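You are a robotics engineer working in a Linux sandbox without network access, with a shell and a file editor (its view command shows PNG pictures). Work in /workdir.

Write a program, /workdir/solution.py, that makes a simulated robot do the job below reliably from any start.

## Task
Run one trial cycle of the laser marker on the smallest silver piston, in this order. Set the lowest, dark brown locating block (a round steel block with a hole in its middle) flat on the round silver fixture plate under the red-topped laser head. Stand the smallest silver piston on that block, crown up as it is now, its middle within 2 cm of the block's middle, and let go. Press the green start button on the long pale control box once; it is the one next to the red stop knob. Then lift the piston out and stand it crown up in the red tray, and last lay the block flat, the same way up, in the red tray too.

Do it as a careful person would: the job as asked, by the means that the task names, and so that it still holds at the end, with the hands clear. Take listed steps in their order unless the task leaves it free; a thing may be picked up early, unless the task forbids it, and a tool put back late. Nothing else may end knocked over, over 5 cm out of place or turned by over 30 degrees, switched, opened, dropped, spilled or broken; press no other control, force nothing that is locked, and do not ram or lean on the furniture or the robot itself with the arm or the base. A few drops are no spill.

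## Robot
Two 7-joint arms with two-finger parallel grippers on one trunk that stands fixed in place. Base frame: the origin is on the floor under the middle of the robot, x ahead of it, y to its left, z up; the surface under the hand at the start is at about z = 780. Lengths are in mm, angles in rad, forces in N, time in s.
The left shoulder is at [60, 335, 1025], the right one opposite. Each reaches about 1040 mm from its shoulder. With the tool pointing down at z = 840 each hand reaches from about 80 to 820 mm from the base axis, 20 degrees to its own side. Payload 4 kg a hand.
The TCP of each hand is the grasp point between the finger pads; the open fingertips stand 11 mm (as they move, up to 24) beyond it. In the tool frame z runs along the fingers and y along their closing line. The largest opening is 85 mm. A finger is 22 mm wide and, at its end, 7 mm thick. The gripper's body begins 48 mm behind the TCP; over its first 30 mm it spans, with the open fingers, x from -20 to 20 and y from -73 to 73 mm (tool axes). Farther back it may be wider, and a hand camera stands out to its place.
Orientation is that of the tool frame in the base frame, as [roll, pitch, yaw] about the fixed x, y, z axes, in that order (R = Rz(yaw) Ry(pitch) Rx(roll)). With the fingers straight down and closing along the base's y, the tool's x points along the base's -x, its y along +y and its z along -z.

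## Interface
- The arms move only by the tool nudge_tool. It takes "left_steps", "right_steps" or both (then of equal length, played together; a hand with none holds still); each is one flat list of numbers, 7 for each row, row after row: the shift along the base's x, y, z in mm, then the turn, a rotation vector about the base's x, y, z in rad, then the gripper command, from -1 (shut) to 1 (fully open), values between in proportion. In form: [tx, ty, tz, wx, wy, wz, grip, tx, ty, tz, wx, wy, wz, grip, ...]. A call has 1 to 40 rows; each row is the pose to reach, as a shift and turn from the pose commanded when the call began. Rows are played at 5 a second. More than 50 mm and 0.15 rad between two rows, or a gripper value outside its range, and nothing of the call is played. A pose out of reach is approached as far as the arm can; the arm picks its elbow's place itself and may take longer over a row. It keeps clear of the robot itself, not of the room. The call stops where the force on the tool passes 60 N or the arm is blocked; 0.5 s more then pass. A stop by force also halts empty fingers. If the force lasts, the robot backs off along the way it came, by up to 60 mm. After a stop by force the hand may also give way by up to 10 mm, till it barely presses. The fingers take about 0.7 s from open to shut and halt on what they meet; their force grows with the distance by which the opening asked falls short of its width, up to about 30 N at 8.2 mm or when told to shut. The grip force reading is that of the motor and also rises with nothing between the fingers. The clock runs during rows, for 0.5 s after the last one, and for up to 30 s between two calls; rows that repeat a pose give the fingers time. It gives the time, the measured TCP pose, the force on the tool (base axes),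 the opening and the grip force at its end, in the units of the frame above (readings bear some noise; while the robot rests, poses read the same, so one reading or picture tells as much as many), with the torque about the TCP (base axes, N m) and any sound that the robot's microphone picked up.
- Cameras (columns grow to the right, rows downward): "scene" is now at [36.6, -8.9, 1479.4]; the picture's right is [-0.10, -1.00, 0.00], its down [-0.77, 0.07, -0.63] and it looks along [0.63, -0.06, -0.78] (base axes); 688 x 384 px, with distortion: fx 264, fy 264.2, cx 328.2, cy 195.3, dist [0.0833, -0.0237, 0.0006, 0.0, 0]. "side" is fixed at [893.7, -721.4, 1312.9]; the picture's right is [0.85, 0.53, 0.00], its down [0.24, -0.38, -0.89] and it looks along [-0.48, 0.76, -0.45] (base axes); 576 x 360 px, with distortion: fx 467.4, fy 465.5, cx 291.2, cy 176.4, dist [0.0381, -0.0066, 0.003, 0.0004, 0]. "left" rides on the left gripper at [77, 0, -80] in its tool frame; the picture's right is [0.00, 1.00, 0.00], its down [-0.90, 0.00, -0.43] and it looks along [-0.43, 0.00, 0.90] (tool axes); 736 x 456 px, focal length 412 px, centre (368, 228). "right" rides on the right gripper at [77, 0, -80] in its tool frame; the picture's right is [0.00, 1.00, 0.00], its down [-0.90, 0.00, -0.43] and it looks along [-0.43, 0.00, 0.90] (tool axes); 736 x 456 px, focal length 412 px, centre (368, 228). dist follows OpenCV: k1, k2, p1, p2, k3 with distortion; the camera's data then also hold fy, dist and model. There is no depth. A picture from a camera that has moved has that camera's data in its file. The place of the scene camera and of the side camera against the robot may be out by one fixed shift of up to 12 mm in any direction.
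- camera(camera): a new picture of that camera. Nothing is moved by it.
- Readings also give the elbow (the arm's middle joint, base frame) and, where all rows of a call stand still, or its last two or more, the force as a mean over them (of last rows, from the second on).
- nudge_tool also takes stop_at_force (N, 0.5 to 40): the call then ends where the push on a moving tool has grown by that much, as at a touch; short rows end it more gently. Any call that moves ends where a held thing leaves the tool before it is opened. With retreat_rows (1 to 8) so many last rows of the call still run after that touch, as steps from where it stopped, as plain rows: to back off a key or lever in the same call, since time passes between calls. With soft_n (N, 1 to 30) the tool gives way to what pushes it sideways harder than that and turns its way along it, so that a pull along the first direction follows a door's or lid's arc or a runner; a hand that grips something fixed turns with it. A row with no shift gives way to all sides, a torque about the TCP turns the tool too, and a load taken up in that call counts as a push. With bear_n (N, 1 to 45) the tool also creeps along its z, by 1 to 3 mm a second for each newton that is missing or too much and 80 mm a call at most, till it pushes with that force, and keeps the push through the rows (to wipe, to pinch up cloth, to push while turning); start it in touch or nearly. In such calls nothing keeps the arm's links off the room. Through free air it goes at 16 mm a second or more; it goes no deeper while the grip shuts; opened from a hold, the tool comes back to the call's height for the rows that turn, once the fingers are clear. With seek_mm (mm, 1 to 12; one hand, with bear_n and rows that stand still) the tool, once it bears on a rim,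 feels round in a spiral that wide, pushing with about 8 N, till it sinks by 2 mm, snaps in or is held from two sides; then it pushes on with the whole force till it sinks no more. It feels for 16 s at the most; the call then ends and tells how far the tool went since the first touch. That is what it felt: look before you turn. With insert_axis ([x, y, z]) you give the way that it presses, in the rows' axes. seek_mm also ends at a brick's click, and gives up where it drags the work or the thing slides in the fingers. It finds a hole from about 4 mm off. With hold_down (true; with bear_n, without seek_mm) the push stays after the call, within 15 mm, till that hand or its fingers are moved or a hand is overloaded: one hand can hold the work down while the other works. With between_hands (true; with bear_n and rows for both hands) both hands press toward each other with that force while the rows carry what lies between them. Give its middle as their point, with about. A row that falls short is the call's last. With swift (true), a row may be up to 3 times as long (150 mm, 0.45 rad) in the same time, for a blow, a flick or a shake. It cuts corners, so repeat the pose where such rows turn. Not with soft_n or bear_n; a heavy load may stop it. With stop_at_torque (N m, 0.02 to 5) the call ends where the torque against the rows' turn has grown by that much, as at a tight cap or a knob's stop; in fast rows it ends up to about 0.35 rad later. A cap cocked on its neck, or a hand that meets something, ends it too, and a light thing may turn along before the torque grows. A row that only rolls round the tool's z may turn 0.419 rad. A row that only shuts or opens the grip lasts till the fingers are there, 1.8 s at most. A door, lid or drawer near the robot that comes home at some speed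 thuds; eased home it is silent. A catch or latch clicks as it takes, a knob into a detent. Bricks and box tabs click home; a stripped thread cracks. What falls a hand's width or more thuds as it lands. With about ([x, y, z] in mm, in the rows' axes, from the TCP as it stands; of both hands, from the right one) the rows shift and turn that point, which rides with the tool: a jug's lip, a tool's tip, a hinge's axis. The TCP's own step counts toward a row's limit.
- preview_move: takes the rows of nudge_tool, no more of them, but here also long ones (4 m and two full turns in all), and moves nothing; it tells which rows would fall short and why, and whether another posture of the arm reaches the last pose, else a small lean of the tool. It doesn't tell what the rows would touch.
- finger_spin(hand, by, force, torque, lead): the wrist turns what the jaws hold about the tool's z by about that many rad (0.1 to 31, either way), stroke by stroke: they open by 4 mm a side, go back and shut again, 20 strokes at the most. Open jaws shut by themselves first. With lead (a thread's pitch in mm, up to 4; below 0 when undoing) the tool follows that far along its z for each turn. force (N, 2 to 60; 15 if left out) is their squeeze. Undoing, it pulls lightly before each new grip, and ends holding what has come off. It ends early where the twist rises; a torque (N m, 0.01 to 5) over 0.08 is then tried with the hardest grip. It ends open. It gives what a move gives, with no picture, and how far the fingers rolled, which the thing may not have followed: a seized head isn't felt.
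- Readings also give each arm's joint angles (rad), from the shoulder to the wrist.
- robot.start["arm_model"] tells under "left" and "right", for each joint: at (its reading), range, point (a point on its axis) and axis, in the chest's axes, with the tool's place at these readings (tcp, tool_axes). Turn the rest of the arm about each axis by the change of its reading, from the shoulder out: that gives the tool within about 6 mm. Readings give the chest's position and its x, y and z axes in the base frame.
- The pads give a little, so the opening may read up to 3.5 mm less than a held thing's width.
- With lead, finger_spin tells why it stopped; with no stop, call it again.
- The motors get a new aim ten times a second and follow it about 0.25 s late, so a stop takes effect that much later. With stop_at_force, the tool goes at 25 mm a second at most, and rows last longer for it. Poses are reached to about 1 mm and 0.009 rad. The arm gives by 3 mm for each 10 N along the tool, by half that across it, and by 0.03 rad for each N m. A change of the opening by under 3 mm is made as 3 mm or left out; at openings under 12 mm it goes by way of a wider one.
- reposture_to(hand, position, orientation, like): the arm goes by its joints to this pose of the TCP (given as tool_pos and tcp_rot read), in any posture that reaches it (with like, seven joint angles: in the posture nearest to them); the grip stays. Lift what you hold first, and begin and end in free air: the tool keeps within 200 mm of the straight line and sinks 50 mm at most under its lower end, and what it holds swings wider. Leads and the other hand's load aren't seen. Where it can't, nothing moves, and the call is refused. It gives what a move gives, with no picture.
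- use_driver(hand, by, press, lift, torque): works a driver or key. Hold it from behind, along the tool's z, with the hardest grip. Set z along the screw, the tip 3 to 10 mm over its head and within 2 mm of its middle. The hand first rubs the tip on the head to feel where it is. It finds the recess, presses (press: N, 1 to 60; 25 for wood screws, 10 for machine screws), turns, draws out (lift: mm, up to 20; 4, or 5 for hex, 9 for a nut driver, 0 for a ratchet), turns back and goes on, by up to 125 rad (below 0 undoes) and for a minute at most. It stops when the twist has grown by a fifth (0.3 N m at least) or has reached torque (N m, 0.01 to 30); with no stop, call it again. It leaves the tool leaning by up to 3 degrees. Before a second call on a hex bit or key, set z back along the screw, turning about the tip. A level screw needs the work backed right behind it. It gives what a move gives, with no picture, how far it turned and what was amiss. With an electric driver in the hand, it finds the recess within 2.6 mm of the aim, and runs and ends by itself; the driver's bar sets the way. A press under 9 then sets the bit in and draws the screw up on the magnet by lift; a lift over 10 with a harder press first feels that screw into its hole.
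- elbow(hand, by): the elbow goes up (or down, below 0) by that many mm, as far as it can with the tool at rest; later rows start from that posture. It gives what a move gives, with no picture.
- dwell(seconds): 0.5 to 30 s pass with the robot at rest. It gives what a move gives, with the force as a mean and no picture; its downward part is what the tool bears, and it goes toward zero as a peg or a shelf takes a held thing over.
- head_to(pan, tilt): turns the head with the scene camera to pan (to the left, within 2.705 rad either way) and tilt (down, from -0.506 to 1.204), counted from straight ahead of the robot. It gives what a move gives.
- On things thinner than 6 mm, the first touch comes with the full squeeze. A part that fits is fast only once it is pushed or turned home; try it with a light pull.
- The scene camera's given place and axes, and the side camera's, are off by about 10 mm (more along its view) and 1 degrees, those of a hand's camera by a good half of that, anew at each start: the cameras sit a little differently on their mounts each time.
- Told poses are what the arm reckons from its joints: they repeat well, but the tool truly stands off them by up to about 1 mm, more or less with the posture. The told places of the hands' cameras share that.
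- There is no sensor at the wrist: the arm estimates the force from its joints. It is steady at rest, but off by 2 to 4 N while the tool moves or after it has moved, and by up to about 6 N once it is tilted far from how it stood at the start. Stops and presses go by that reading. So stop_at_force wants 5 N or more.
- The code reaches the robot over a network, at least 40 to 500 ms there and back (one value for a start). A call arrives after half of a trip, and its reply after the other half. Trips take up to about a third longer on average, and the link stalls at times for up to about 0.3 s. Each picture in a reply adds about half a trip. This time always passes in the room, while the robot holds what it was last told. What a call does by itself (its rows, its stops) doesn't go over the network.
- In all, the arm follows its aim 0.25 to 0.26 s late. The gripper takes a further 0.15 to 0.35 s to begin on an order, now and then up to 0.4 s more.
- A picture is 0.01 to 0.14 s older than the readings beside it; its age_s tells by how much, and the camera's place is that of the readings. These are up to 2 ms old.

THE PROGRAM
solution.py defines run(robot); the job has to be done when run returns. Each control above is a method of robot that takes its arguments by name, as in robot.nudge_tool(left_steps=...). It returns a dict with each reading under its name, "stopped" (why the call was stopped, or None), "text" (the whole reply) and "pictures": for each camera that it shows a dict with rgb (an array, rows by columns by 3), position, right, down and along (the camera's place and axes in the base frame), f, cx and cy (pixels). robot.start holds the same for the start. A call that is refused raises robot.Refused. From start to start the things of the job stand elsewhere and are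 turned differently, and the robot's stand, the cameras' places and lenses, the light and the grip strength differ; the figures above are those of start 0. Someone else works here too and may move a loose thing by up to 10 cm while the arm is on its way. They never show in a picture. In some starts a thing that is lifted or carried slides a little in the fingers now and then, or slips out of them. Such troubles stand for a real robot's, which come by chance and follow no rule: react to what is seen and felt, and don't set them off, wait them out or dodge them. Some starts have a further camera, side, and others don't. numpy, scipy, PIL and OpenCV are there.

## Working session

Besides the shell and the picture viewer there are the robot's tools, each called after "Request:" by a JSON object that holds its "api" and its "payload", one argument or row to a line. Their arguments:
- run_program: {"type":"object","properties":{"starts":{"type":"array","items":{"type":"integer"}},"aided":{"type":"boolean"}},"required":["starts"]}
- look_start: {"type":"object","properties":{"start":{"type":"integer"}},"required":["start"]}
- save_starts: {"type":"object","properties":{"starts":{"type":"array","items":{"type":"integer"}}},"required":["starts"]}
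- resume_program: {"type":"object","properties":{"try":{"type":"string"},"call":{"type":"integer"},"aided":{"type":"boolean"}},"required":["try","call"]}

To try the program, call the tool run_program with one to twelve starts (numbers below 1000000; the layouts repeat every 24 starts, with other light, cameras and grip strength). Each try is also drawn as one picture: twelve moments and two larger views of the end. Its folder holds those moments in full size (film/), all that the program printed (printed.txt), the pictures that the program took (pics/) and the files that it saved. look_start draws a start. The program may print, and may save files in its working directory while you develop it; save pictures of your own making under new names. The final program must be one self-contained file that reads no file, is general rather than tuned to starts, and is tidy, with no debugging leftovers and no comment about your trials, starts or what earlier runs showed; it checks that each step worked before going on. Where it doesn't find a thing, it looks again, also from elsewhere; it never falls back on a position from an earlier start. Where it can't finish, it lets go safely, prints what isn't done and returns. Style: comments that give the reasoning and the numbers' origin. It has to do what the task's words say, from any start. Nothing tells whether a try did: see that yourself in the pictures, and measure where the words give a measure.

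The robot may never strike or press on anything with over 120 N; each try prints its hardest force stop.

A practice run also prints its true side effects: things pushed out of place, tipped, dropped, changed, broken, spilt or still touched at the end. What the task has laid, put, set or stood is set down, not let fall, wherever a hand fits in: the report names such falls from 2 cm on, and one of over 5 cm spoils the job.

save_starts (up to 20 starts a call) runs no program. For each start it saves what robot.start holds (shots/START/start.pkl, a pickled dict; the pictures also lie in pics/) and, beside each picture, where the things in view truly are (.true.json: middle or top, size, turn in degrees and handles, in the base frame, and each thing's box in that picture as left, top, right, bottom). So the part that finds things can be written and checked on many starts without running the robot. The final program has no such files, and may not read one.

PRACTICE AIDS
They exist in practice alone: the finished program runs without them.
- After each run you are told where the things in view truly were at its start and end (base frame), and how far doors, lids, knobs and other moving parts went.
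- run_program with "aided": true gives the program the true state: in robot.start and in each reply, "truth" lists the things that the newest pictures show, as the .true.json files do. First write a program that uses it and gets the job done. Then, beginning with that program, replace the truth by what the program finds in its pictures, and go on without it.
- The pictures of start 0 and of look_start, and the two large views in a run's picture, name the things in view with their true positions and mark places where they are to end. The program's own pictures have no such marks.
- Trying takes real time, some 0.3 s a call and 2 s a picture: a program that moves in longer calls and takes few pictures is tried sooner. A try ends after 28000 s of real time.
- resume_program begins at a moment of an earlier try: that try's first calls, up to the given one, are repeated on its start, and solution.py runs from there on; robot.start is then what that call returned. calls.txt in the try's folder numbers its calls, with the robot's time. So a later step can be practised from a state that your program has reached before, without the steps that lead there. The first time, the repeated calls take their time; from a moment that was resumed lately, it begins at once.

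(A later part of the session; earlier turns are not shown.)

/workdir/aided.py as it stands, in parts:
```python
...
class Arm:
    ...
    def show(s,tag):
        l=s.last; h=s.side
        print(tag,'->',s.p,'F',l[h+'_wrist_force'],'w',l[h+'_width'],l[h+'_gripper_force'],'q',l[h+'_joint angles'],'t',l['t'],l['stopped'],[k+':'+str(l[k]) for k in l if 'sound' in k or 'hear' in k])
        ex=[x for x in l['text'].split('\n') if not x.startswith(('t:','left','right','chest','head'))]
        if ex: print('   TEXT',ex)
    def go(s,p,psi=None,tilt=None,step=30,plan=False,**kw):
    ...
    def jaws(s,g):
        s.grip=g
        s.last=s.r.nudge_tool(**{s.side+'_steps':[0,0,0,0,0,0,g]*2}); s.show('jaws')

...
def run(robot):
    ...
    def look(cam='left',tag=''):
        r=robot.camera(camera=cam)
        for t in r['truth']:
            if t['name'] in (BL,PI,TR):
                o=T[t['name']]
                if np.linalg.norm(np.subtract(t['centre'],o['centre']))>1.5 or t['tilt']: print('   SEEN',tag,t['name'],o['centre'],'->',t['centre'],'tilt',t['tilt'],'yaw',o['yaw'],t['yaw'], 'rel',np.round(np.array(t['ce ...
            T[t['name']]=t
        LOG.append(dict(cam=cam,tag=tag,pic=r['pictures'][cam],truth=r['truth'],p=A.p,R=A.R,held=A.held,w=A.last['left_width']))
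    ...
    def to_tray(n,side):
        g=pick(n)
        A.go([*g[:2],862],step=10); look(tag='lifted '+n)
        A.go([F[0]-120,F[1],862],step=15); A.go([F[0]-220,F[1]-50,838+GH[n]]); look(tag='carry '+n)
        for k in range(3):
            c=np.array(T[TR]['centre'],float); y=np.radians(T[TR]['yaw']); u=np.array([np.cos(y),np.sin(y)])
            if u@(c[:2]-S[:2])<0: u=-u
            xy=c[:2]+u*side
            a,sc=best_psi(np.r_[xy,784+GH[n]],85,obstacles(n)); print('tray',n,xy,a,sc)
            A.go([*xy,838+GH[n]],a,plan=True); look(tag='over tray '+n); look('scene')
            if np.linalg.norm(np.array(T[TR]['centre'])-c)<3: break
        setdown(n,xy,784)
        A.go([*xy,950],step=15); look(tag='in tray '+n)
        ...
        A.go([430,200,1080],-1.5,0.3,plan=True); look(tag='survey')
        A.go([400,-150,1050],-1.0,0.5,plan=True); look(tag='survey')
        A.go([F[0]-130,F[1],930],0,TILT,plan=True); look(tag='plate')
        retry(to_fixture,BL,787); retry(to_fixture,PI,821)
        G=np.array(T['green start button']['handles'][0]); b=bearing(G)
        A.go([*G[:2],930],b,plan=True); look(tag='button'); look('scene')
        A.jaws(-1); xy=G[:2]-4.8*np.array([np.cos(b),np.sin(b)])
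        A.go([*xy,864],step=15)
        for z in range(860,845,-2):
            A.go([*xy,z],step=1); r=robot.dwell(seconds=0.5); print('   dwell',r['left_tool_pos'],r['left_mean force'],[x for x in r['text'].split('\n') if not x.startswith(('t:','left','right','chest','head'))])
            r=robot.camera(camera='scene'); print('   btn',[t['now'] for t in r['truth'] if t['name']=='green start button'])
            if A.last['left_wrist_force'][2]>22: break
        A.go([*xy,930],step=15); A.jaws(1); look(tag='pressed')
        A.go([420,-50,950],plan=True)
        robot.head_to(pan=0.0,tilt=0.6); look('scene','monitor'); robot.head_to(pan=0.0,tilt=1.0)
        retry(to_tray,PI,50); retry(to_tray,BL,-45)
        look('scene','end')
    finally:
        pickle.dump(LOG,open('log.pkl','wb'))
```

Request:
{"api": "run_program", "payload": {
  "starts": [0,21],
  "aided": true
}}

```text
start 0: the program ran to its end; ended at 270 s after 186 calls; force stops 0; side effects: none; picture: runs/004_start0/film.png
truly, at the start (base frame, mm): low dark locating block middle [349.0, 178.0, 797.0], turned 35.0 degrees; marking fixture top [791.0, 306.0, 781.0], turned -90.0 degrees; small silver piston middle [532.0, 183.0, 804.0], turned -132.0 degrees; green start button middle [588.0, -275.0, 826.0], slid to -0.0 (shut 0.0, open 2.0); reject tray top [402.0, -247.0, 784.0], turned 175.0 degrees; red reject tray middle [402.0, -247.0, 802.0], turned 175.0 degrees; red stop knob middle [588.0, -341.0, 852.0], slid to 0.0 (shut 0.0, open 7.0); extractor switch middle [585.0, -407.0, 834.0], turned to 40.0 degrees (shut -40.0, open 40.0); grade dial middle [585.0, -472.0, 834.0], turned to -45.0 degrees (shut -45.0, open 45.0); dark piston middle [707.0, -37.0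, 822.0], turned 28.0 degrees
truly, at the end (base frame, mm): low dark locating block middle [358.0, -244.0, 801.0], turned 25.0 degrees; marking fixture top [791.0, 306.0, 781.0], turned -90.0 degrees; small silver piston middle [451.0, -252.0, 808.0], turned -172.0 degrees; green start button middle [588.0, -275.0, 826.0], slid to -0.0 (shut 0.0, open 2.0); reject tray top [402.0, -247.0, 784.0], turned 175.0 degrees; red reject tray middle [402.0, -247.0, 802.0], turned 175.0 degrees; red stop knob middle [588.0, -341.0, 852.0], slid to 0.0 (shut 0.0, open 7.0); extractor switch middle [585.0, -407.0, 834.0], turned to 40.0 degrees (shut -40.0, open 40.0); grade dial middle [585.0, -472.0, 834.0], turned to -45.0 degrees (shut -45.0, open 45.0); blue reset button middle [588.0, -531.0, 826.0], slid to -0.0 (shut 0.0, open 2.0); computer mouse middle [735.0, -300.0, 802.0], turned -78.0 degrees; dark piston middle [707.0, -37.0, 822.0], turned 28.0 degrees; small cleaning brush middle [690.0, -500.0, 797.0], turned -90.0 degrees; keyboard drawer middle [408.0, -570.0, 650.0], slid to 0.0 (shut 0.0, open 240.0)
truly, parts that move: green start button slides from 0 (shut) to 2 (open) mm: -0 at the start, -0 to 2.5 on the way, -0 at the end; red stop knob slides from 0 (shut) to 7 (open) mm: 0 at the start, 0 to 0 on the way, 0 at the end; extractor switch turns from -40 (shut) to 40 (open) degrees: 40 at the start, 40 to 40 on the way, 40 at the end; grade dial turns from -45 (shut) to 45 (open) degrees: -45 at the start, -45 to -45 on the way, -45 at the end; laser head slides from 0 (shut) to 60 (open) mm: -0 at the start, -0 to -0 on the way, -0 at the end; power button slides from 0 (shut) to 2 (open) mm: -0 at the start, -0 to -0 on the way, -0 at the end; blue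 reset button slides from 0 (shut) to 2 (open) mm: -0 at the start, -0 to -0 on the way, -0 at the end; bench scale tare button slides from 0 (shut) to 2 (open) mm: -0 at the start, -0 to -0 on the way, -0 at the end
 dark locating block [699.0, 315.0, 801.0] -> [700.0, 313.0, 853.0] tilt 1 yaw 122.0 122.0 rel [-1.  -0.4 -8.8]
go [671. 306. 862.] 0.00  -> [670.4 306.7 862.1] F [0.0, -1.0, -10.6] w 70.8 29.9 q [0.096, 0.62, 0.063, 1.895, -0.648, 0.002, 0.592] t 250.4 None []
go [571. 256. 863.] 0.00  -> [571.  256.4 862.9] F [-0.8, 0.0, -11.2] w 70.8 29.7 q [0.141, 0.497, -0.096, 2.199, -0.759, -0.244, 0.585] t 251.8 None []
   SEEN carry low dark locating block low dark locating block [700.0, 313.0, 853.0] -> [570.0, 256.0, 855.0] tilt 1 yaw 122.0 122.0 rel [-1.  -0.4 -7.9]
tray low dark locating block [ 357.17123859 -243.07799158] -1.6959579780912895 0.2890163210072507
go [ 357. -243.  863.] -1.70  -> [ 357.1 -244.1  862.8] F [-0.9, 0.1, -11.2] w 70.8 29.7 q [0.562, 0.82, -0.545, 1.606, -0.183, 0.344, 0.993] t 258.0 None []
   SEEN over tray low dark locating block low dark locating block [570.0, 256.0, 855.0] -> [357.0, -243.0, 855.0] tilt 1 yaw 122.0 25.0 rel [-0.1  1.1 -7.8]
   SEEN  low dark locating block [357.0, -243.0, 855.0] -> [357.0, -243.0, 855.0] tilt 1 yaw 25.0 25.0 rel [-0.1  1.1 -7.8]
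go [ 357. -243.  819.] -1.70  -> [ 357.8 -242.2  818.9] F [-1.3, -1.7, -10.7] w 70.8 29.8 q [0.559, 0.904, -0.548, 1.62, -0.162, 0.269, 1.023] t 261.0 None []
   SEEN above low dark locating block low dark locating block [357.0, -243.0, 855.0] -> [358.0, -242.0, 811.0] tilt 0 yaw 25.0 24.0 rel [ 0.2  0.2 -7.9]
go [ 357. -243.  801.] -1.70  -> [ 357.6 -242.3  809.2] F [-1.5, -1.0, -7.9] w 70.8 29.7 q [0.552, 0.927, -0.557, 1.63, -0.161, 0.237, 1.026] t 264.2 stopped in row 11 (left hand): the force on the tool changed by as much as was asked; the commanded pose now lies on the row's line, as far along as the tool got []
   TEXT ["stopped in row 11 (left hand): the force on the tool changed by as much as was asked; the commanded pose now lies on the row's line, as far along as the tool got"]
   SEEN down low dark locating block low dark locating block [358.0, -242.0, 811.0] -> [357.0, -242.0, 801.0] tilt 0 yaw 24.0 25.0 rel [-0.6  0.3 -8.2]
jaws -> [ 357.5 -243.3  807.9] F [0.2, -1.8, 0.3] w 85.3 0.0 q [0.555, 0.93, -0.555, 1.627, -0.159, 0.237, 1.025] t 266.7 None []
   SEEN let go low dark locating block low dark locating block [357.0, -242.0, 801.0] -> [358.0, -244.0, 801.0] tilt 0 yaw 25.0 25.0 rel [ 0.5 -0.7 -6.9]
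go [ 357. -243.  950.] -1.69  -> [ 357.  -242.6  950.4] F [-0.6, -2.1, -1.4] w 85.3 0.1 q [0.559, 0.681, -0.546, 1.518, -0.176, 0.552, 0.899] t 269.6 None []

start 21: the program ran to its end; ended at 222 s after 148 calls; force stops 0; side effects: none; picture: runs/004_start21/film.png
truly, at the start (base frame, mm): low dark locating block middle [272.0, 340.0, 797.0], turned -38.0 degrees; marking fixture top [741.0, 356.0, 781.0], turned -90.0 degrees; small silver piston middle [285.0, 173.0, 804.0], turned 180.0 degrees; green start button middle [538.0, -225.0, 826.0], slid to -0.0 (shut 0.0, open 2.0); reject tray top [296.0, -213.0, 784.0], turned 70.0 degrees; red reject tray middle [296.0, -213.0, 802.0], turned 70.0 degrees; red stop knob middle [538.0, -291.0, 852.0], slid to 0.0 (shut 0.0, open 7.0); dark piston middle [684.0, 134.0, 822.0], turned -75.0 degrees; extractor switch middle [535.0, -358.0, 834.0], turned to 40.0 degrees (shut -40.0, open 40.0)
truly, at the end (base frame, mm): low dark locating block middle [313.0, -171.0, 801.0], turned 39.0 degrees; marking fixture top [741.0, 356.0, 781.0], turned -90.0 degrees; small silver piston middle [281.0, -260.0, 808.0], turned -117.0 degrees; green start button middle [538.0, -225.0, 826.0], slid to -0.0 (shut 0.0, open 2.0); reject tray top [296.0, -213.0, 784.0], turned 70.0 degrees; red reject tray middle [296.0, -213.0, 802.0], turned 70.0 degrees; red stop knob middle [538.0, -291.0, 852.0], slid to 0.0 (shut 0.0, open 7.0); extractor switch middle [535.0, -358.0, 834.0], turned to 40.0 degrees (shut -40.0, open 40.0); grade dial middle [535.0, -422.0, 834.0], turned to -45.0 degrees (shut -45.0, open 45.0); blue reset button middle [538.0, -481.0, 826.0], slid to -0.0 (shut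 0.0, open 2.0); computer mouse middle [685.0, -250.0, 802.0], turned -78.0 degrees; dark piston middle [657.0, 13.0, 822.0], turned 28.0 degrees; blue mouse mat middle [725.0, -207.0, 781.0], turned -78.0 degrees
truly, parts that move: green start button slides from 0 (shut) to 2 (open) mm: -0 at the start, -0 to 2.5 on the way, -0 at the end; red stop knob slides from 0 (shut) to 7 (open) mm: 0 at the start, 0 to 0 on the way, 0 at the end; extractor switch turns from -40 (shut) to 40 (open) degrees: 40 at the start, 40 to 40 on the way, 40 at the end; grade dial turns from -45 (shut) to 45 (open) degrees: -45 at the start, -45 to -45 on the way, -45 at the end; blue reset button slides from 0 (shut) to 2 (open) mm: -0 at the start, -0 to -0 on the way, -0 at the end; laser head slides from 0 (shut) to 60 (open) mm: -0 at the start, -0 to -0 on the way, -0 at the end; bench scale tare button slides from 0 (shut) to 2 (open) mm: -0 at the start, -0 to -0 on the way, -0 at the end; keyboard drawer slides from 0 (shut) to 240 (open) mm: 0 at the start, 0 to 0 on the way, 0 at the end
 w 70.8 28.7 q [-0.112, 0.827, -0.091, 1.658, -2.327, -0.038, 2.409] t 194.4 None []
go [743. 357. 862.] 0.00  -> [743.8 356.2 861.5] F [-1.4, -0.1, -10.9] w 70.8 28.9 q [-0.216, 0.759, -0.265, 1.623, -2.372, -0.197, 2.506] t 197.1 None []
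   SEEN lifted low dark locating block low dark locating block [743.0, 358.0, 805.0] -> [744.0, 357.0, 853.0] tilt 0 yaw 57.0 57.0 rel [ 0.2  0.8 -8.5]
go [621. 356. 862.] 0.00  -> [621.5 357.4 863.8] F [-0.5, 0.5, -9.5] w 70.8 28.8 q [-0.035, 0.546, 0.058, 2.056, -2.419, 0.117, 2.468] t 199.9 None []
go [521. 306. 863.] 0.00  -> [520.1 305.3 860.4] F [-2.5, 1.3, -10.1] w 70.8 28.7 q [0.503, 0.464, 0.538, 2.395, -2.609, 0.349, 2.491] t 202.1 None []
   SEEN carry low dark locating block low dark locating block [744.0, 357.0, 853.0] -> [520.0, 306.0, 853.0] tilt 0 yaw 57.0 57.0 rel [-0.1  0.7 -7.4]
tray low dark locating block [ 311.39090645 -170.71383206] -0.3094705191716127 -0.31175463944970216
go [ 311. -171.  863.] -0.31  -> [ 312.5 -170.6  863.1] F [-1.4, 0.6, -10.1] w 70.8 29.1 q [1.723, 0.688, 0.496, 1.836, -2.534, -0.417, 1.548] t 210.0 None []
   SEEN over tray low dark locating block low dark locating block [520.0, 306.0, 853.0] -> [312.0, -171.0, 856.0] tilt 0 yaw 57.0 39.0 rel [-0.5 -0.4 -7.1]
go [ 311. -171.  819.] -0.31  -> [ 310.  -170.8  820.8] F [-1.1, -0.3, -11.2] w 70.8 29.2 q [1.669, 0.766, 0.407, 1.841, -2.342, -0.391, 1.318] t 213.6 None []
   SEEN above low dark locating block low dark locating block [312.0, -171.0, 856.0] -> [311.0, -170.0, 813.0] tilt 0 yaw 39.0 40.0 rel [ 1.   0.8 -7.8]
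go [ 311. -171.  801.] -0.31  -> [ 311.1 -171.4  808.6] F [-0.8, -0.1, -9.0] w 70.8 28.5 q [1.625, 0.782, 0.34, 1.852, -2.178, -0.393, 1.164] t 216.8 stopped in row 12 (left hand): the force on the tool changed by as much as was asked; the commanded pose now lies on the row's line, as far along as the tool got []
   TEXT ["stopped in row 12 (left hand): the force on the tool changed by as much as was asked; the commanded pose now lies on the row's line, as far along as the tool got"]
   SEEN down low dark locating block low dark locating block [311.0, -170.0, 813.0] -> [312.0, -171.0, 801.0] tilt 0 yaw 40.0 39.0 rel [ 0.9  0.4 -7.6]
jaws -> [ 311.6 -171.5  808.7] F [-1.4, 0.7, 0.6] w 85.2 0.1 q [1.621, 0.782, 0.339, 1.85, -2.178, -0.394, 1.166] t 218.4 None []
go [ 311. -171.  950.] -0.31  -> [ 311.  -170.4  949.7] F [-0.5, 1.1, 0.6] w 85.2 0.0 q [1.478, 0.503, 0.119, 1.735, -2.367, -0.737, 1.527] t 221.2 None []
```

```bash
cd /workdir/runs/; ls 004_start0; sed 's/ q \[.*\] t / t /; s/low dark locating //g; s/small silver //g' 004_start0/printed.txt | grep -v 'TEXT ."stopped in row' | cut -c1-200 | head -120
```

```text
calls.txt
film
film.png
log.pkl
pics
printed.txt
solution.py
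go [ 330. -680. 1200.] 2.67  -> [ 330.5 -679.7 1200.3] F [-1.4, -0.4, -0.1] w 85.3 0.1 t 4.1 None []
go [ 430.  200. 1080.] -1.50  -> [ 429.8  200.1 1080.7] F [-0.1, -0.6, 0.2] w 85.3 0.0 t 10.8 None []
go [ 400. -150. 1050.] -1.00  -> [ 400.2 -150.5 1049.6] F [-1.7, -0.8, -2.4] w 85.3 0.0 t 15.4 None []
go [661. 306. 930.] 0.00  -> [660.7 306.9 929.1] F [-0.7, -1.0, -0.8] w 85.3 0.1 t 21.3 None []
pick block [349. 178. 805.] -1.5976481064732317 11.699999999999987
go [349. 178. 930.] -1.60  -> [348.8 177.1 930.4] F [-0.7, -1.3, -1.0] w 85.3 0.1 t 26.5 None []
go [349. 178. 850.] -1.60  -> [349.6 178.5 850.5] F [-1.0, -0.1, -0.6] w 85.3 0.0 t 28.7 None []
go [349. 178. 805.] -1.60  -> [348.5 177.4 805. ] F [-0.9, -2.1, 0.0] w 85.3 0.0 t 31.4 None []
jaws -> [349.  177.7 805.1] F [-0.9, -1.4, -0.3] w 70.8 30.0 t 33.4 None []
go [349. 178. 825.] -1.60  -> [348.5 178.8 824.5] F [-0.5, -1.8, -11.7] w 70.8 29.3 t 34.8 None []
   SEEN lifted block block [349.0, 178.0, 797.0] -> [348.0, 179.0, 817.0] tilt 1 yaw 35.0 35.0 rel [-0.5  0.2 -7.5]
go [349. 178. 863.] -1.60  -> [348.8 177.6 863.5] F [-1.2, -2.0, -12.2] w 70.8 29.8 t 36.4 None []
   SEEN lifted more block block [348.0, 179.0, 817.0] -> [349.0, 178.0, 856.0] tilt 1 yaw 35.0 35.0 rel [ 0.2  0.4 -7.5]
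go [591. 306. 863.] 0.00  -> [590.7 305.3 862.6] F [-1.5, 0.9, -11.9] w 70.8 29.5 t 41.7 None []
   SEEN carry block block [349.0, 178.0, 856.0] -> [591.0, 305.0, 855.0] tilt 0 yaw 35.0 126.0 rel [ 0.3 -0.3 -7.6]
go [681. 306. 862.] 0.00  -> [682.4 305.8 861.7] F [-3.1, -0.3, -11.9] w 70.8 29.7 t 43.4 None []
   SEEN carry2 block block [591.0, 305.0, 855.0] -> [681.0, 305.0, 853.0] tilt 0 yaw 126.0 126.0 rel [-1.4 -0.8 -8.7]
go [791. 306. 862.] 0.00  -> [790.5 306.8 862.9] F [-2.2, 0.7, -11.5] w 70.8 29.3 t 46.8 None []
go [791. 306. 822.] 0.00  -> [790.9 307.  821.5] F [-2.0, -0.5, -10.2] w 70.8 30.1 t 49.0 None []
   SEEN above block block [681.0, 305.0, 853.0] -> [790.0, 306.0, 813.0] tilt 0 yaw 126.0 126.0 rel [-0.9 -1.  -8.5]
go [791. 306. 804.] 0.00  -> [790.3 305.3 812.9] F [-1.0, -1.0, -8.3] w 70.8 30.0 t 52.3 stopped in row 12 (left hand): the force on the tool changed by as much as was asked; the commanded pose now li
   SEEN down block block [790.0, 306.0, 813.0] -> [790.0, 305.0, 805.0] tilt 0 yaw 126.0 126.0 rel [-0.3 -0.3 -7.9]
jaws -> [791.2 305.3 810.6] F [-1.6, -0.7, -0.9] w 85.3 0.0 t 55.0 None []
   SEEN let go block block [790.0, 305.0, 805.0] -> [792.0, 306.0, 804.0] tilt 0 yaw 126.0 126.0 rel [ 0.8  0.7 -6.6]
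go [791. 306. 862.] -0.00  -> [790.6 305.6 862.6] F [-1.7, -0.9, -2.0] w 85.3 0.0 t 57.1 None []
go [711. 306. 865.] -0.00  -> [711.2 306.9 864.9] F [-0.5, -1.2, -0.8] w 85.3 0.0 t 59.0 None []
go [661. 306. 930.] -0.00  -> [660.4 306.1 930.2] F [-1.7, -0.8, -2.3] w 85.3 0.1 t 60.3 None []
pick piston [532. 183. 810.] -0.3115468269026964 14.999999999999975
go [532. 183. 930.] -0.31  -> [531.9 181.7 929.7] F [-0.8, -0.2, -1.3] w 85.3 0.1 t 63.8 None []
go [532. 183. 855.] -0.31  -> [532.8 183.8 854.9] F [-1.5, -0.9, -0.1] w 85.3 0.0 t 65.8 None []
go [532. 183. 810.] -0.31  -> [531.6 182.6 809.1] F [-1.5, 0.8, -1.0] w 85.3 0.1 t 68.6 None []
jaws -> [531.6 182.4 810. ] F [-1.4, 0.2, -1.8] w 55.6 29.9 t 70.7 None []
go [532. 183. 830.] -0.31  -> [532.2 183.2 830.2] F [-1.2, -0.6, -2.7] w 55.6 29.5 t 72.3 None []
   SEEN lifted piston piston [531.0, 183.0, 804.0] -> [532.0, 183.0, 824.0] tilt 1 yaw -132.0 -131.0 rel [-0.2 -0.2 -6.2]
go [532. 183. 868.] -0.31  -> [532.1 182.9 868. ] F [-1.2, -0.8, -3.5] w 55.6 29.3 t 73.8 None []
   SEEN lifted more piston piston [532.0, 183.0, 824.0] -> [532.0, 183.0, 862.0] tilt 1 yaw -131.0 -132.0 rel [-0.1  0.1 -6. ]
go [591. 306. 868.] 0.00  -> [591.  306.5 867.7] F [-1.2, -0.7, -2.9] w 55.6 29.9 t 77.2 None []
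   SEEN carry piston piston [532.0, 183.0, 862.0] -> [591.0, 306.0, 862.0] tilt 0 yaw -132.0 -114.0 rel [ 0.  -0.5 -5.7]
go [681. 306. 862.] 0.00  -> [680.8 305.4 862.1] F [-1.1, -0.8, -3.2] w 55.6 29.4 t 79.0 None []
   SEEN carry2 piston piston [591.0, 306.0, 862.0] -> [681.0, 305.0, 856.0] tilt 0 yaw -114.0 -114.0 rel [ 0.2 -0.4 -6.1]
go [791. 306. 862.] 0.00  -> [791.3 306.  862.2] F [-1.7, -0.9, -3.5] w 55.6 30.5 t 81.5 None []
go [791. 306. 861.] 0.00  -> [791.1 306.5 860.5] F [-1.0, 0.1, -3.0] w 55.6 30.2 t 82.4 None []
   SEEN above piston piston [681.0, 305.0, 856.0] -> [791.0, 306.0, 854.0] tilt 0 yaw -114.0 -114.0 rel [-0.1 -0.5 -6.5]
go [791. 306. 843.] 0.00  -> [790.8 306.5 851.6] F [-1.0, -0.8, 0.4] w 55.6 29.4 t 85.5 stopped in row 11 (left hand): the force on the tool changed by as much as was asked; the commanded pose now lie
   SEEN down piston piston [791.0, 306.0, 854.0] -> [791.0, 306.0, 846.0] tilt 0 yaw -114.0 -114.0 rel [ 0.2 -0.5 -5.6]
jaws -> [790.9 306.1 851.6] F [-1.0, -1.4, 0.1] w 85.3 0.0 t 87.3 None []
go [791. 306. 862.] 0.00  -> [791.  306.4 861.8] F [-1.3, -1.1, -2.1] w 85.3 0.1 t 88.6 None []
go [711. 306. 865.] 0.00  -> [710.6 306.4 865.2] F [-0.3, -0.2, -1.1] w 85.3 0.0 t 90.5 None []
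go [661. 306. 930.] 0.00  -> [660.7 305.9 929.9] F [0.0, -0.5, -0.4] w 85.3 0.0 t 91.9 None []
go [ 588. -275.  930.] -0.86  -> [ 588.2 -276.3  929.5] F [-2.0, -1.4, -3.0] w 85.3 0.1 t 98.2 None []
jaws -> [ 588.  -275.8  930. ] F [-1.8, -1.2, -3.1] w 0.0 23.6 t 100.8 None []
go [ 585. -271.  864.] -0.86  -> [ 585.9 -270.5  864.2] F [-1.7, -1.5, -0.6] w 0.0 22.4 t 102.5 None []
go [ 585. -271.  860.] -0.86  -> [ 585.  -271.6  859.5] F [-1.1, -0.8, -2.2] w 0.0 22.7 t 104.2 None []
   dwell [585.0, -271.7, 860.0] [-1.09, -0.84, -2.2] []
   btn [-0.0]
go [ 585. -271.  858.] -0.86  -> [ 584.7 -271.8  858.4] F [-1.9, -0.3, -1.7] w 0.0 22.8 t 106.7 None []
   dwell [584.7, -271.9, 858.3] [-1.94, -0.37, -1.56] []
   btn [-0.0]
go [ 585. -271.  856.] -0.86  -> [ 584.7 -271.8  856.1] F [-2.0, -1.7, -1.2] w 0.0 22.3 t 109.4 None []
   dwell [584.7, -271.7, 856.1] [-2.02, -1.69, -1.12] []
   btn [-0.0]
go [ 585. -271.  854.] -0.86  -> [ 584.7 -271.7  855.6] F [-0.9, -3.7, 1.3] w 0.0 20.0 t 112.1 None []
   dwell [584.7, -271.5, 855.6] [-1.03, -3.61, 1.14] []
   btn [0.1]
go [ 585. -271.  852.] -0.86  -> [ 584.5 -271.3  854. ] F [-1.9, -1.2, 3.0] w 0.0 20.0 t 115.1 None ['heard:click']
   TEXT ['heard: click']
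   dwell [584.5, -271.3, 854.1] [-1.88, -1.23, 2.96] []
   btn [1.6]
go [ 585. -271.  850.] -0.86  -> [ 584.5 -271.6  853. ] F [-5.3, 0.2, 7.4] w 0.0 20.0 t 118.2 None []
   dwell [584.5, -271.6, 853.0] [-5.35, 0.22, 7.38] []
   btn [2.5]
go [ 585. -271.  848.] -0.86 MISS  -> [ 584.4 -271.4  852.8] F [-6.9, 2.7, 12.4] w 0.0 20.4 t 121.5 None []
   dwell [584.4, -271.4, 852.8] [-6.97, 2.7, 12.44] []
   btn [2.5]
go [ 585. -271.  846.] -0.86 MISS  -> [ 584.5 -271.4  852.7] F [-10.1, 5.5, 18.2] w 0.0 19.8 t 125.0 None []
   dwell [584.5, -271.4, 852.7] [-10.0, 5.37, 18.24] []
   btn [2.5]
go [ 585. -271.  930.] -0.86 MISS  -> [ 586.  -270.9  912.1] F [-1.8, -1.0, -1.8] w 0.0 22.7 t 128.3 None []
jaws -> [ 586.5 -271.   911.4] F [-1.6, -0.3, -1.5] w 85.3 0.1 t 130.4 None []
go [420. -50. 950.] -0.86  -> [419.6 -48.7 950.6] F [-0.8, -1.5, -2.0] w 85.3 0.0 t 134.6 None []
go [661. 306. 930.] 0.00  -> [662.  305.7 929.9] F [-0.7, -0.8, -1.4] w 85.3 0.1 t 142.6 None []
go [711. 306. 862.] 0.00  -> [710.3 305.  861.9] F [-1.1, -0.6, -0.8] w 85.3 0.0 t 144.2 None []
go [791. 306. 862.] 0.00  -> [791.1 306.1 861.6] F [-1.5, -0.6, -1.9] w 85.3 0.1 t 148.1 None []
go [791. 306. 851.] 0.00  -> [791.1 306.5 851.2] F [-1.6, 0.8, -1.1] w 85.3 0.0 t 149.4 None []
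jaws -> [790.9 306.3 851. ] F [-1.4, 1.2, -0.8] w 55.6 30.0 t 151.6 None []
go [791. 306. 862.] 0.00  -> [791.3 306.1 862.6] F [-1.4, 0.1, -3.1] w 55.6 29.9 t 152.9 None []
   SEEN lifted piston piston [791.0, 306.0, 846.0] -> [791.0, 306.0, 857.0] tilt 0 yaw -113.0 -114.0 rel [-0.3 -0.1 -5.6]
go [671. 306. 862.] 0.00  -> [671.4 306.4 862.1] F [-0.8, -0.9, -2.1] w 55.6 29.7 t 155.7 None []
go [571. 256. 868.] 0.00  -> [570.  256.6 867.5] F [-0.4, -0.2, -3.4] w 55.6 30.0 t 157.1 None []
   SEEN carry piston piston [791.0, 306.0, 857.0] -> [570.0, 256.0, 862.0] tilt 0 yaw -114.0 -114.0 rel [ 0.  -0.6 -5.5]
tray piston [ 451.8097349  -251.35778714] -1.1317264966537723 3.750388380089492
go [ 452. -251.  868.] -1.13  -> [488.1 -98.9 867.5] F [-1.5, 0.2, -1.3] w 10.1 1.9 t 162.1 stopped in row 13 (left hand): the held thing left the tool; the commanded pose is now the measured one []
   TEXT ['stopped in row 13 (left hand): the held thing left the tool; the commanded pose is now the measured one']
LOST piston
   SEEN lost piston [570.0, 256.0, 862.0] -> [501.0, -16.0, 804.0] tilt 0 yaw -114.0 -145.0 rel [ 12.9  82.9 -63.5]
jaws -> [487.9 -98.7 867.8] F [-1.2, -0.1, -1.1] w 85.3 0.2 t 164.5 None []
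go [488. -99. 950.] -0.79  -> [488.4 -98.2 949.7] F [-1.2, -0.7, -1.9] w 85.3 0.0 t 165.8 None []
pick piston [501. -16. 810.] -0.6722471818069722 14.999999999999975
go [501. -16. 930.] -0.67  -> [499.7 -16.8 930.5] F [-1.8, -0.4, -1.5] w 85.3 0.0 t 168.9 None []
go [501. -16. 855.] -0.67  -> [501.8 -16.  854.5] F [-2.2, -0.7, -0.7] w 85.3 0.0 t 170.9 None []
go [501. -16. 810.] -0.67  -> [501.  -16.5 810.5] F [-0.9, -1.3, -0.6] w 85.3 0.0 t 173.7 None []
jaws -> [500.9 -16.4 810.5] F [-0.9, -1.2, -0.5] w 56.1 29.8 t 176.3 None []
go [501. -16. 862.] -0.67  -> [500.6 -15.7 861.6] F [-0.6, -1.3, -3.1] w 56.1 30.2 t 178.5 None []
   SEEN lifted piston piston [501.0, -16.0, 804.0] -> [501.0, -16.0, 855.0] tilt 0 yaw -146.0 -146.0 rel [ 0.4 -0.3 -6.6]
go [671. 306. 862.] -0.67  -> [672.2 306.4 861.5] F [-1.4, -1.5, -3.1] w 56.1 29.7 t 184.5 None []
go [571. 256. 868.] -0.67  -> [570.  255.8 868.7] F [-1.2, -0.4, -2.0] w 56.1 30.3 t 185.9 None []
   SEEN carry piston piston [501.0, -16.0, 855.0] -> [570.0, 255.0, 862.0] tilt 0 yaw -146.0 -146.0 rel [ 0.  -0.8 -6.7]
tray piston [ 451.8097349  -251.35778714] -1.1317264966537723 3.750388380089492
go [ 452. -251.  868.] -1.13  -> [ 453.2 -250.4  867.9] F [-1.0, -1.3, -3.4] w 56.1 30.2 t 192.6 None []
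   SEEN over tray piston piston [570.0, 255.0, 862.0] -> [453.0, -250.0, 862.0] tilt 0 yaw -146.0 -172.0 rel [-0.2  0.4 -5.9]
go [ 452. -251.  824.] -1.13  -> [ 450.6 -252.8  824.3] F [-0.4, -1.0, -2.1] w 56.1 29.5 t 196.3 None []
   SEEN above piston piston [453.0, -251.0, 862.0] -> [451.0, -253.0, 818.0] tilt 0 yaw -172.0 -172.0 rel [ 0.4 -0.2 -6.3]
go [ 452. -251.  806.] -1.13  -> [ 451.  -251.9  814.5] F [-1.0, -0.8, -0.2] w 56.1 29.5 t 199.7 stopped in row 12 (left hand): the force on the tool changed by as much as was asked; the commanded pos
   SEEN down piston piston [451.0, -253.0, 818.0] -> [451.0, -252.0, 808.0] tilt 0 yaw -172.0 -172.0 rel [ 0.  -0.1 -6.5]
jaws -> [ 451.  -252.   814.5] F [-1.1, -1.0, -0.7] w 85.3 0.0 t 201.6 None []
go [ 452. -251.  950.] -1.13  -> [ 451.5 -250.7  949.9] F [-0.7, -0.2, -1.8] w 85.3 0.1 t 204.6 None []
go [661. 306. 930.] 0.00  -> [662.  306.  930.3] F [-2.1, -0.3, -0.4] w 85.3 0.1 t 210.9 None []
go [712. 306. 862.] 0.00  -> [711.8 305.3 861.1] F [-1.6, -0.3, 0.4] w 85.3 0.1 t 212.4 None []
go [792. 306. 862.] 0.00  -> [791.3 305.6 862.3] F [-1.5, -0.6, -1.9] w 85.3 0.1 t 216.3 None []
go [792. 306. 812.] 0.00  -> [792.4 306.9 812.1] F [-1.1, -0.1, -0.6] w 85.3 0.1 t 219.3 None []
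```

```bash
cd /workdir; python3 - <<'E'
s=open('aided.py').read()
a=s.index("        for z in range(860,845,-2):"); b=s.index("        A.go([*xy,930],step=15); A.jaws(1)")
s=s[:a]+"""        rows=[]
        for k in range(1,21): rows+=[0,0,-1.0*k,0,0,0,-1]
        for k in (-10,0,10): rows+=[0,0,k,0,0,0,-1]
        A.last=robot.nudge_tool(left_steps=rows,stop_at_force=10,retreat_rows=3); A.show('press')
"""+s[b:]
s=s.replace("A.go([F[0]-120,F[1],862],step=15); A.go([F[0]-220,F[1]-50,838+GH[n]]); look(tag='carry '+n)",
"""if g[0]>F[0]-100: A.go([F[0]-120,F[1],862],step=15); A.go([F[0]-220,F[1]-50,838+GH[n]]); look(tag='carry '+n)""")
s=s.replace("robot.head_to(pan=0.0,tilt=0.6); look('scene','monitor'); robot.head_to(pan=0.0,tilt=1.0)","A.go([420,200,1000],-1.2,plan=True); robot.head_to(pan=0.0,tilt=0.6); look('scene','monitor'); robot.head_to(pan=0.0,tilt=1.0)")
open('aided.py','w').write(s)
E
cp aided.py solution.py
```

```text
(no output)
```

Request:
{"api": "run_program", "payload": {
  "starts": [1,2,3,4,5,6,7,8,9,10,11,12],
  "aided": true
}}

```text
start 1: the program crashed; ended at 103 s after 68 calls; force stops 0; side effects: none; picture: runs/005_start1/film.png
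truly, at the start (base frame, mm): low dark locating block middle [259.0, 177.0, 797.0], turned 59.0 degrees; marking fixture top [741.0, 356.0, 781.0], turned -90.0 degrees; small silver piston middle [481.0, 447.0, 804.0], turned 48.0 degrees; green start button middle [538.0, -225.0, 826.0], slid to -0.0 (shut 0.0, open 2.0); reject tray top [276.0, -103.0, 784.0], turned 99.0 degrees; red reject tray middle [276.0, -103.0, 802.0], turned 99.0 degrees; dark piston middle [684.0, 134.0, 822.0], turned -75.0 degrees; red stop knob middle [538.0, -291.0, 852.0], slid to 0.0 (shut 0.0, open 7.0)
truly, at the end (base frame, mm): low dark locating block middle [742.0, 355.0, 804.0], turned -179.0 degrees; marking fixture top [741.0, 356.0, 781.0], turned -90.0 degrees; small silver piston middle [741.0, 355.0, 845.0], turned 64.0 degrees; green start button middle [538.0, -225.0, 826.0], slid to -0.0 (shut 0.0, open 2.0); reject tray top [276.0, -103.0, 784.0], turned 99.0 degrees; dark piston middle [657.0, 13.0, 822.0], turned 28.0 degrees; red stop knob middle [538.0, -291.0, 852.0], slid to 0.0 (shut 0.0, open 7.0); computer mouse middle [685.0, -250.0, 802.0], turned -78.0 degrees; blue mouse mat middle [725.0, -207.0, 781.0], turned -78.0 degrees; dark piston middle [684.0, 134.0, 822.0], turned -75.0 degrees; silver piston middle [783.0, -140.0, 821.0], turned -30.0 degrees; dark piston middle [781.0, 40.0, 822.0], turned 10.0 degrees; extractor switch middle [535.0, -358.0, 834.0], turned to 40.0 degrees (shut -40.0, open 40.0); red reject tray middle [276.0, -103.0, 802.0], turned 99.0 degrees; big silver piston middle [857.0, -69.0, 828.0], turned -123.0 degrees; route card middle [867.0, 44.0, 784.0], its own corners [[822.0, 93.0, 784.0], [840.0, -17.0, 784.0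], [911.0, -6.0, 784.0], [893.0, 105.0, 784.0]], 100% lying open
truly, parts that move: green start button slides from 0 (shut) to 2 (open) mm: -0 at the start, -0 to -0 on the way, -0 at the end; red stop knob slides from 0 (shut) to 7 (open) mm: 0 at the start, 0 to 0 on the way, 0 at the end; extractor switch turns from -40 (shut) to 40 (open) degrees: 40 at the start, 40 to 40 on the way, 40 at the end; grade dial turns from -45 (shut) to 45 (open) degrees: -45 at the start, -45 to -45 on the way, -45 at the end; laser head slides from 0 (shut) to 60 (open) mm: -0 at the start, -0 to -0 on the way, -0 at the end
-2.8] w 55.7 40.2 q [2.381, -1.351, 1.607, 1.681, 1.901, 1.148, -1.047] t 85.6 None []
   SEEN above small silver piston small silver piston [632.0, 354.0, 855.0] -> [741.0, 355.0, 854.0] tilt 0 yaw 64.0 64.0 rel [ 0.5 -0.5 -7.5]
go [741. 356. 843.] 0.00  -> [741.  355.9 852.5] F [-0.4, -2.4, 0.0] w 55.7 40.4 q [2.382, -1.363, 1.616, 1.677, 1.904, 1.14, -1.035] t 88.5 stopped in row 10 (left hand): the force on the tool changed by as much as was asked; the commanded pose now lies on the row's line, as far along as the tool got []
   TEXT ["stopped in row 10 (left hand): the force on the tool changed by as much as was asked; the commanded pose now lies on the row's line, as far along as the tool got"]
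   SEEN down small silver piston small silver piston [741.0, 355.0, 854.0] -> [741.0, 355.0, 846.0] tilt 0 yaw 64.0 64.0 rel [ 0.  -0.9 -6.5]
jaws -> [741.  355.9 852.5] F [-0.1, -2.4, 0.1] w 85.1 0.1 q [2.382, -1.363, 1.616, 1.676, 1.904, 1.14, -1.035] t 90.1 None []
go [741. 356. 862.] -0.01  -> [740.8 356.1 861.7] F [1.0, -3.1, -0.5] w 85.1 0.1 q [2.377, -1.351, 1.602, 1.67, 1.878, 1.141, -1.021] t 91.2 None []
go [661. 356. 865.] -0.01  -> [661.  356.1 865.4] F [2.3, -2.4, 0.1] w 85.1 0.0 q [2.269, -1.302, 1.578, 1.953, 1.911, 1.192, -1.208] t 93.0 None []
go [611. 356. 930.] -0.01  -> [610.7 355.5 929.8] F [0.5, -1.1, -0.3] w 85.1 0.1 q [2.185, -1.173, 1.428, 2.049, 1.742, 1.253, -1.218] t 94.4 None []
go [ 538. -225.  930.] -0.86 MISS  -> [556.8 -72.6 930.4] F [0.9, -0.3, 0.6] w 85.1 0.2 q [3.063, -1.124, 1.614, 1.759, 1.714, 1.15, -1.166] t 99.7 None []
jaws -> [556.9 -72.2 930.3] F [0.3, -0.6, 0.9] w 0.0 29.1 q [3.06, -1.124, 1.613, 1.763, 1.717, 1.148, -1.168] t 102.3 None []
Traceback (most recent call last):
  File "solution.py", line 163, in run
    A.go([*xy,864],step=15)
    ~~~~^^^^^^^^^^^^^^^^^^^
  File "solution.py", line 66, in go
    s.last=s.r.nudge_tool(**{s.side+'_steps':[float(v) for v in rows]},**kw)
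           ~~~~~~~~~~~~~~^^^^^^^^^^^^^^^^^^^^^^^^^^^^^^^^^^^^^^^^^^^^^^^^^^^
Refused: row 1 steps farther than a row can; nothing moved

start 2: the program ran to its end; ended at 286 s after 175 calls; force stops 0; side effects: none; picture: runs/005_start2/film.png
truly, at the start (base frame, mm): low dark locating block middle [264.0, 204.0, 797.0], turned -31.0 degrees; marking fixture top [741.0, 306.0, 781.0], turned -90.0 degrees; small silver piston middle [466.0, 77.0, 804.0], turned -76.0 degrees; green start button middle [538.0, -275.0, 826.0], slid to -0.0 (shut 0.0, open 2.0); reject tray top [320.0, -163.0, 784.0], turned -125.0 degrees; red stop knob middle [538.0, -341.0, 852.0], slid to 0.0 (shut 0.0, open 7.0); red reject tray middle [320.0, -163.0, 802.0], turned -125.0 degrees; dark piston middle [657.0, -37.0, 822.0], turned 28.0 degrees; extractor switch middle [535.0, -408.0, 834.0], turned to 40.0 degrees (shut -40.0, open 40.0); dark piston middle [684.0, 84.0, 822.0], turned -75.0 degrees; computer mouse middle [685.0, -300.0, 802.0], turned -78.0 degrees; grade dial middle [535.0, -472.0, 834.0], turned to -45.0 degrees (shut -45.0, open 45.0)
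truly, at the end (base frame, mm): low dark locating block middle [345.0, -125.0, 801.0], turned 69.0 degrees; marking fixture top [741.0, 306.0, 781.0], turned -90.0 degrees; small silver piston middle [292.0, -203.0, 808.0], turned -96.0 degrees; green start button middle [538.0, -275.0, 826.0], slid to -0.0 (shut 0.0, open 2.0); reject tray top [320.0, -163.0, 784.0], turned -125.0 degrees; red reject tray middle [320.0, -163.0, 802.0], turned -125.0 degrees; red stop knob middle [538.0, -341.0, 852.0], slid to 0.0 (shut 0.0, open 7.0); dark piston middle [657.0, -37.0, 822.0], turned 28.0 degrees; extractor switch middle [535.0, -408.0, 834.0], turned to 40.0 degrees (shut -40.0, open 40.0); computer mouse middle [685.0, -300.0, 802.0], turned -78.0 degrees; grade dial middle [535.0, -472.0, 834.0], turned to -45.0 degrees (shut -45.0, open 45.0); dark piston middle [684.0, 84.0, 822.0], turned -75.0 degrees; blue mouse mat middle [725.0, -257.0, 781.0], turned -78.0 degrees
truly, parts that move: green start button slides from 0 (shut) to 2 (open) mm: -0 at the start, -0 to -0 on the way, -0 at the end; red stop knob slides from 0 (shut) to 7 (open) mm: 0 at the start, 0 to 0 on the way, 0 at the end; extractor switch turns from -40 (shut) to 40 (open) degrees: 40 at the start, 40 to 40 on the way, 40 at the end; grade dial turns from -45 (shut) to 45 (open) degrees: -45 at the start, -45 to -45 on the way, -45 at the end; laser head slides from 0 (shut) to 60 (open) mm: -0 at the start, -0 to -0 on the way, -0 at the end; power button slides from 0 (shut) to 2 (open) mm: -0 at the start, -0 to -0 on the way, -0 at the end; blue reset button slides from 0 (shut) to 2 (open) mm: -0 at the start, -0 to -0 on the way, -0 at the end; bench scale tare button slides from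 0 (shut) to 2 (open) mm: -0 at the start, -0 to -0 on the way, -0 at the end
.8 860.9] F [-1.7, 0.0, -10.9] w 71.5 33.2 q [-0.169, 0.773, -0.351, 1.623, -2.032, -0.281, 2.119] t 262.7 None []
   SEEN lifted low dark locating block low dark locating block [744.0, 308.0, 805.0] -> [744.0, 308.0, 854.0] tilt 0 yaw 94.0 94.0 rel [ 0.3  0.2 -6.9]
go [621. 306. 862.] 0.00  -> [621.6 305.3 863.2] F [-1.1, 0.2, -10.3] w 71.5 32.6 q [0.384, 0.574, 0.447, 2.068, -2.033, 0.215, 1.906] t 265.9 None []
go [521. 256. 863.] 0.00  -> [521.2 257.  862. ] F [-1.1, 0.4, -9.1] w 71.5 33.3 q [0.843, 0.527, 0.789, 2.37, -2.438, 0.342, 2.145] t 267.5 None []
   SEEN carry low dark locating block low dark locating block [744.0, 308.0, 854.0] -> [520.0, 257.0, 855.0] tilt 1 yaw 94.0 94.0 rel [-1.2  0.  -7. ]
tray low dark locating block [ 345.81093964 -126.13815801] -0.5659489814914103 0.7379759800879202
go [ 346. -126.  863.] -0.57  -> [ 345.2 -126.7  863.4] F [-0.7, -0.4, -10.1] w 70.7 29.9 q [1.67, 0.616, 0.634, 2.066, -2.58, -0.042, 1.929] t 274.3 None []
   SEEN over tray low dark locating block low dark locating block [520.0, 257.0, 855.0] -> [345.0, -125.0, 851.0] tilt 1 yaw 94.0 68.0 rel [ -0.2   1.7 -12.4]
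   SEEN  low dark locating block [345.0, -125.0, 851.0] -> [345.0, -126.0, 851.0] tilt 1 yaw 68.0 68.0 rel [ -0.2   0.7 -12.4]
go [ 346. -126.  819.] -0.57  -> [ 346.2 -125.7  819.7] F [-0.6, 0.6, -7.7] w 70.4 29.7 q [1.679, 0.74, 0.672, 2.091, -2.583, 0.094, 1.874] t 277.6 None []
   SEEN above low dark locating block low dark locating block [345.0, -126.0, 851.0] -> [345.0, -124.0, 803.0] tilt 3 yaw 68.0 69.0 rel [ -1.2   1.7 -16.7]
go [ 346. -126.  801.] -0.57  -> [ 345.5 -125.1  817.5] F [-0.2, 1.2, -7.8] w 70.4 29.1 q [1.676, 0.744, 0.656, 2.094, -2.805, 0.096, 2.094] t 280.1 stopped in row 5 (left hand): the force on the tool changed by as much as was asked; the commanded pose now lies on the row's line, as far along as the tool got []
   TEXT ["stopped in row 5 (left hand): the force on the tool changed by as much as was asked; the commanded pose now lies on the row's line, as far along as the tool got"]
   SEEN down low dark locating block low dark locating block [345.0, -124.0, 803.0] -> [345.0, -124.0, 801.0] tilt 0 yaw 69.0 69.0 rel [ -0.5   1.1 -16.5]
jaws -> [ 346.1 -126.1  817.8] F [0.3, 0.5, 0.2] w 85.1 0.0 q [1.679, 0.747, 0.661, 2.098, -2.805, 0.108, 2.089] t 282.0 None []
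go [ 346. -126.  950.] -0.57  -> [ 345.8 -126.1  950. ] F [-0.6, -0.8, -0.2] w 85.1 0.1 q [1.581, 0.393, 0.487, 1.977, -2.604, -0.319, 2.068] t 285.0 None []

start 3: the program ran to its end; ended at 213 s after 142 calls; force stops 0; side effects: none; picture: runs/005_start3/film.png
truly, at the start (base frame, mm): low dark locating block middle [300.0, 151.0, 797.0], turned -31.0 degrees; marking fixture top [741.0, 256.0, 781.0], turned -90.0 degrees; small silver piston middle [418.0, 146.0, 804.0], turned -37.0 degrees; green start button middle [538.0, -325.0, 826.0], slid to -0.0 (shut 0.0, open 2.0); reject tray top [387.0, -233.0, 784.0], turned 146.0 degrees; red reject tray middle [387.0, -233.0, 802.0], turned 146.0 degrees; red stop knob middle [538.0, -391.0, 852.0], slid to 0.0 (shut 0.0, open 7.0); extractor switch middle [535.0, -458.0, 834.0], turned to 40.0 degrees (shut -40.0, open 40.0); dark piston middle [657.0, -87.0, 822.0], turned 28.0 degrees; dark piston middle [684.0, 34.0, 822.0], turned -75.0 degrees; grade dial middle [535.0, -522.0, 834.0], turned to -45.0 degrees (shut -45.0, open 45.0); computer mouse middle [685.0, -350.0, 802.0], turned -78.0 degrees
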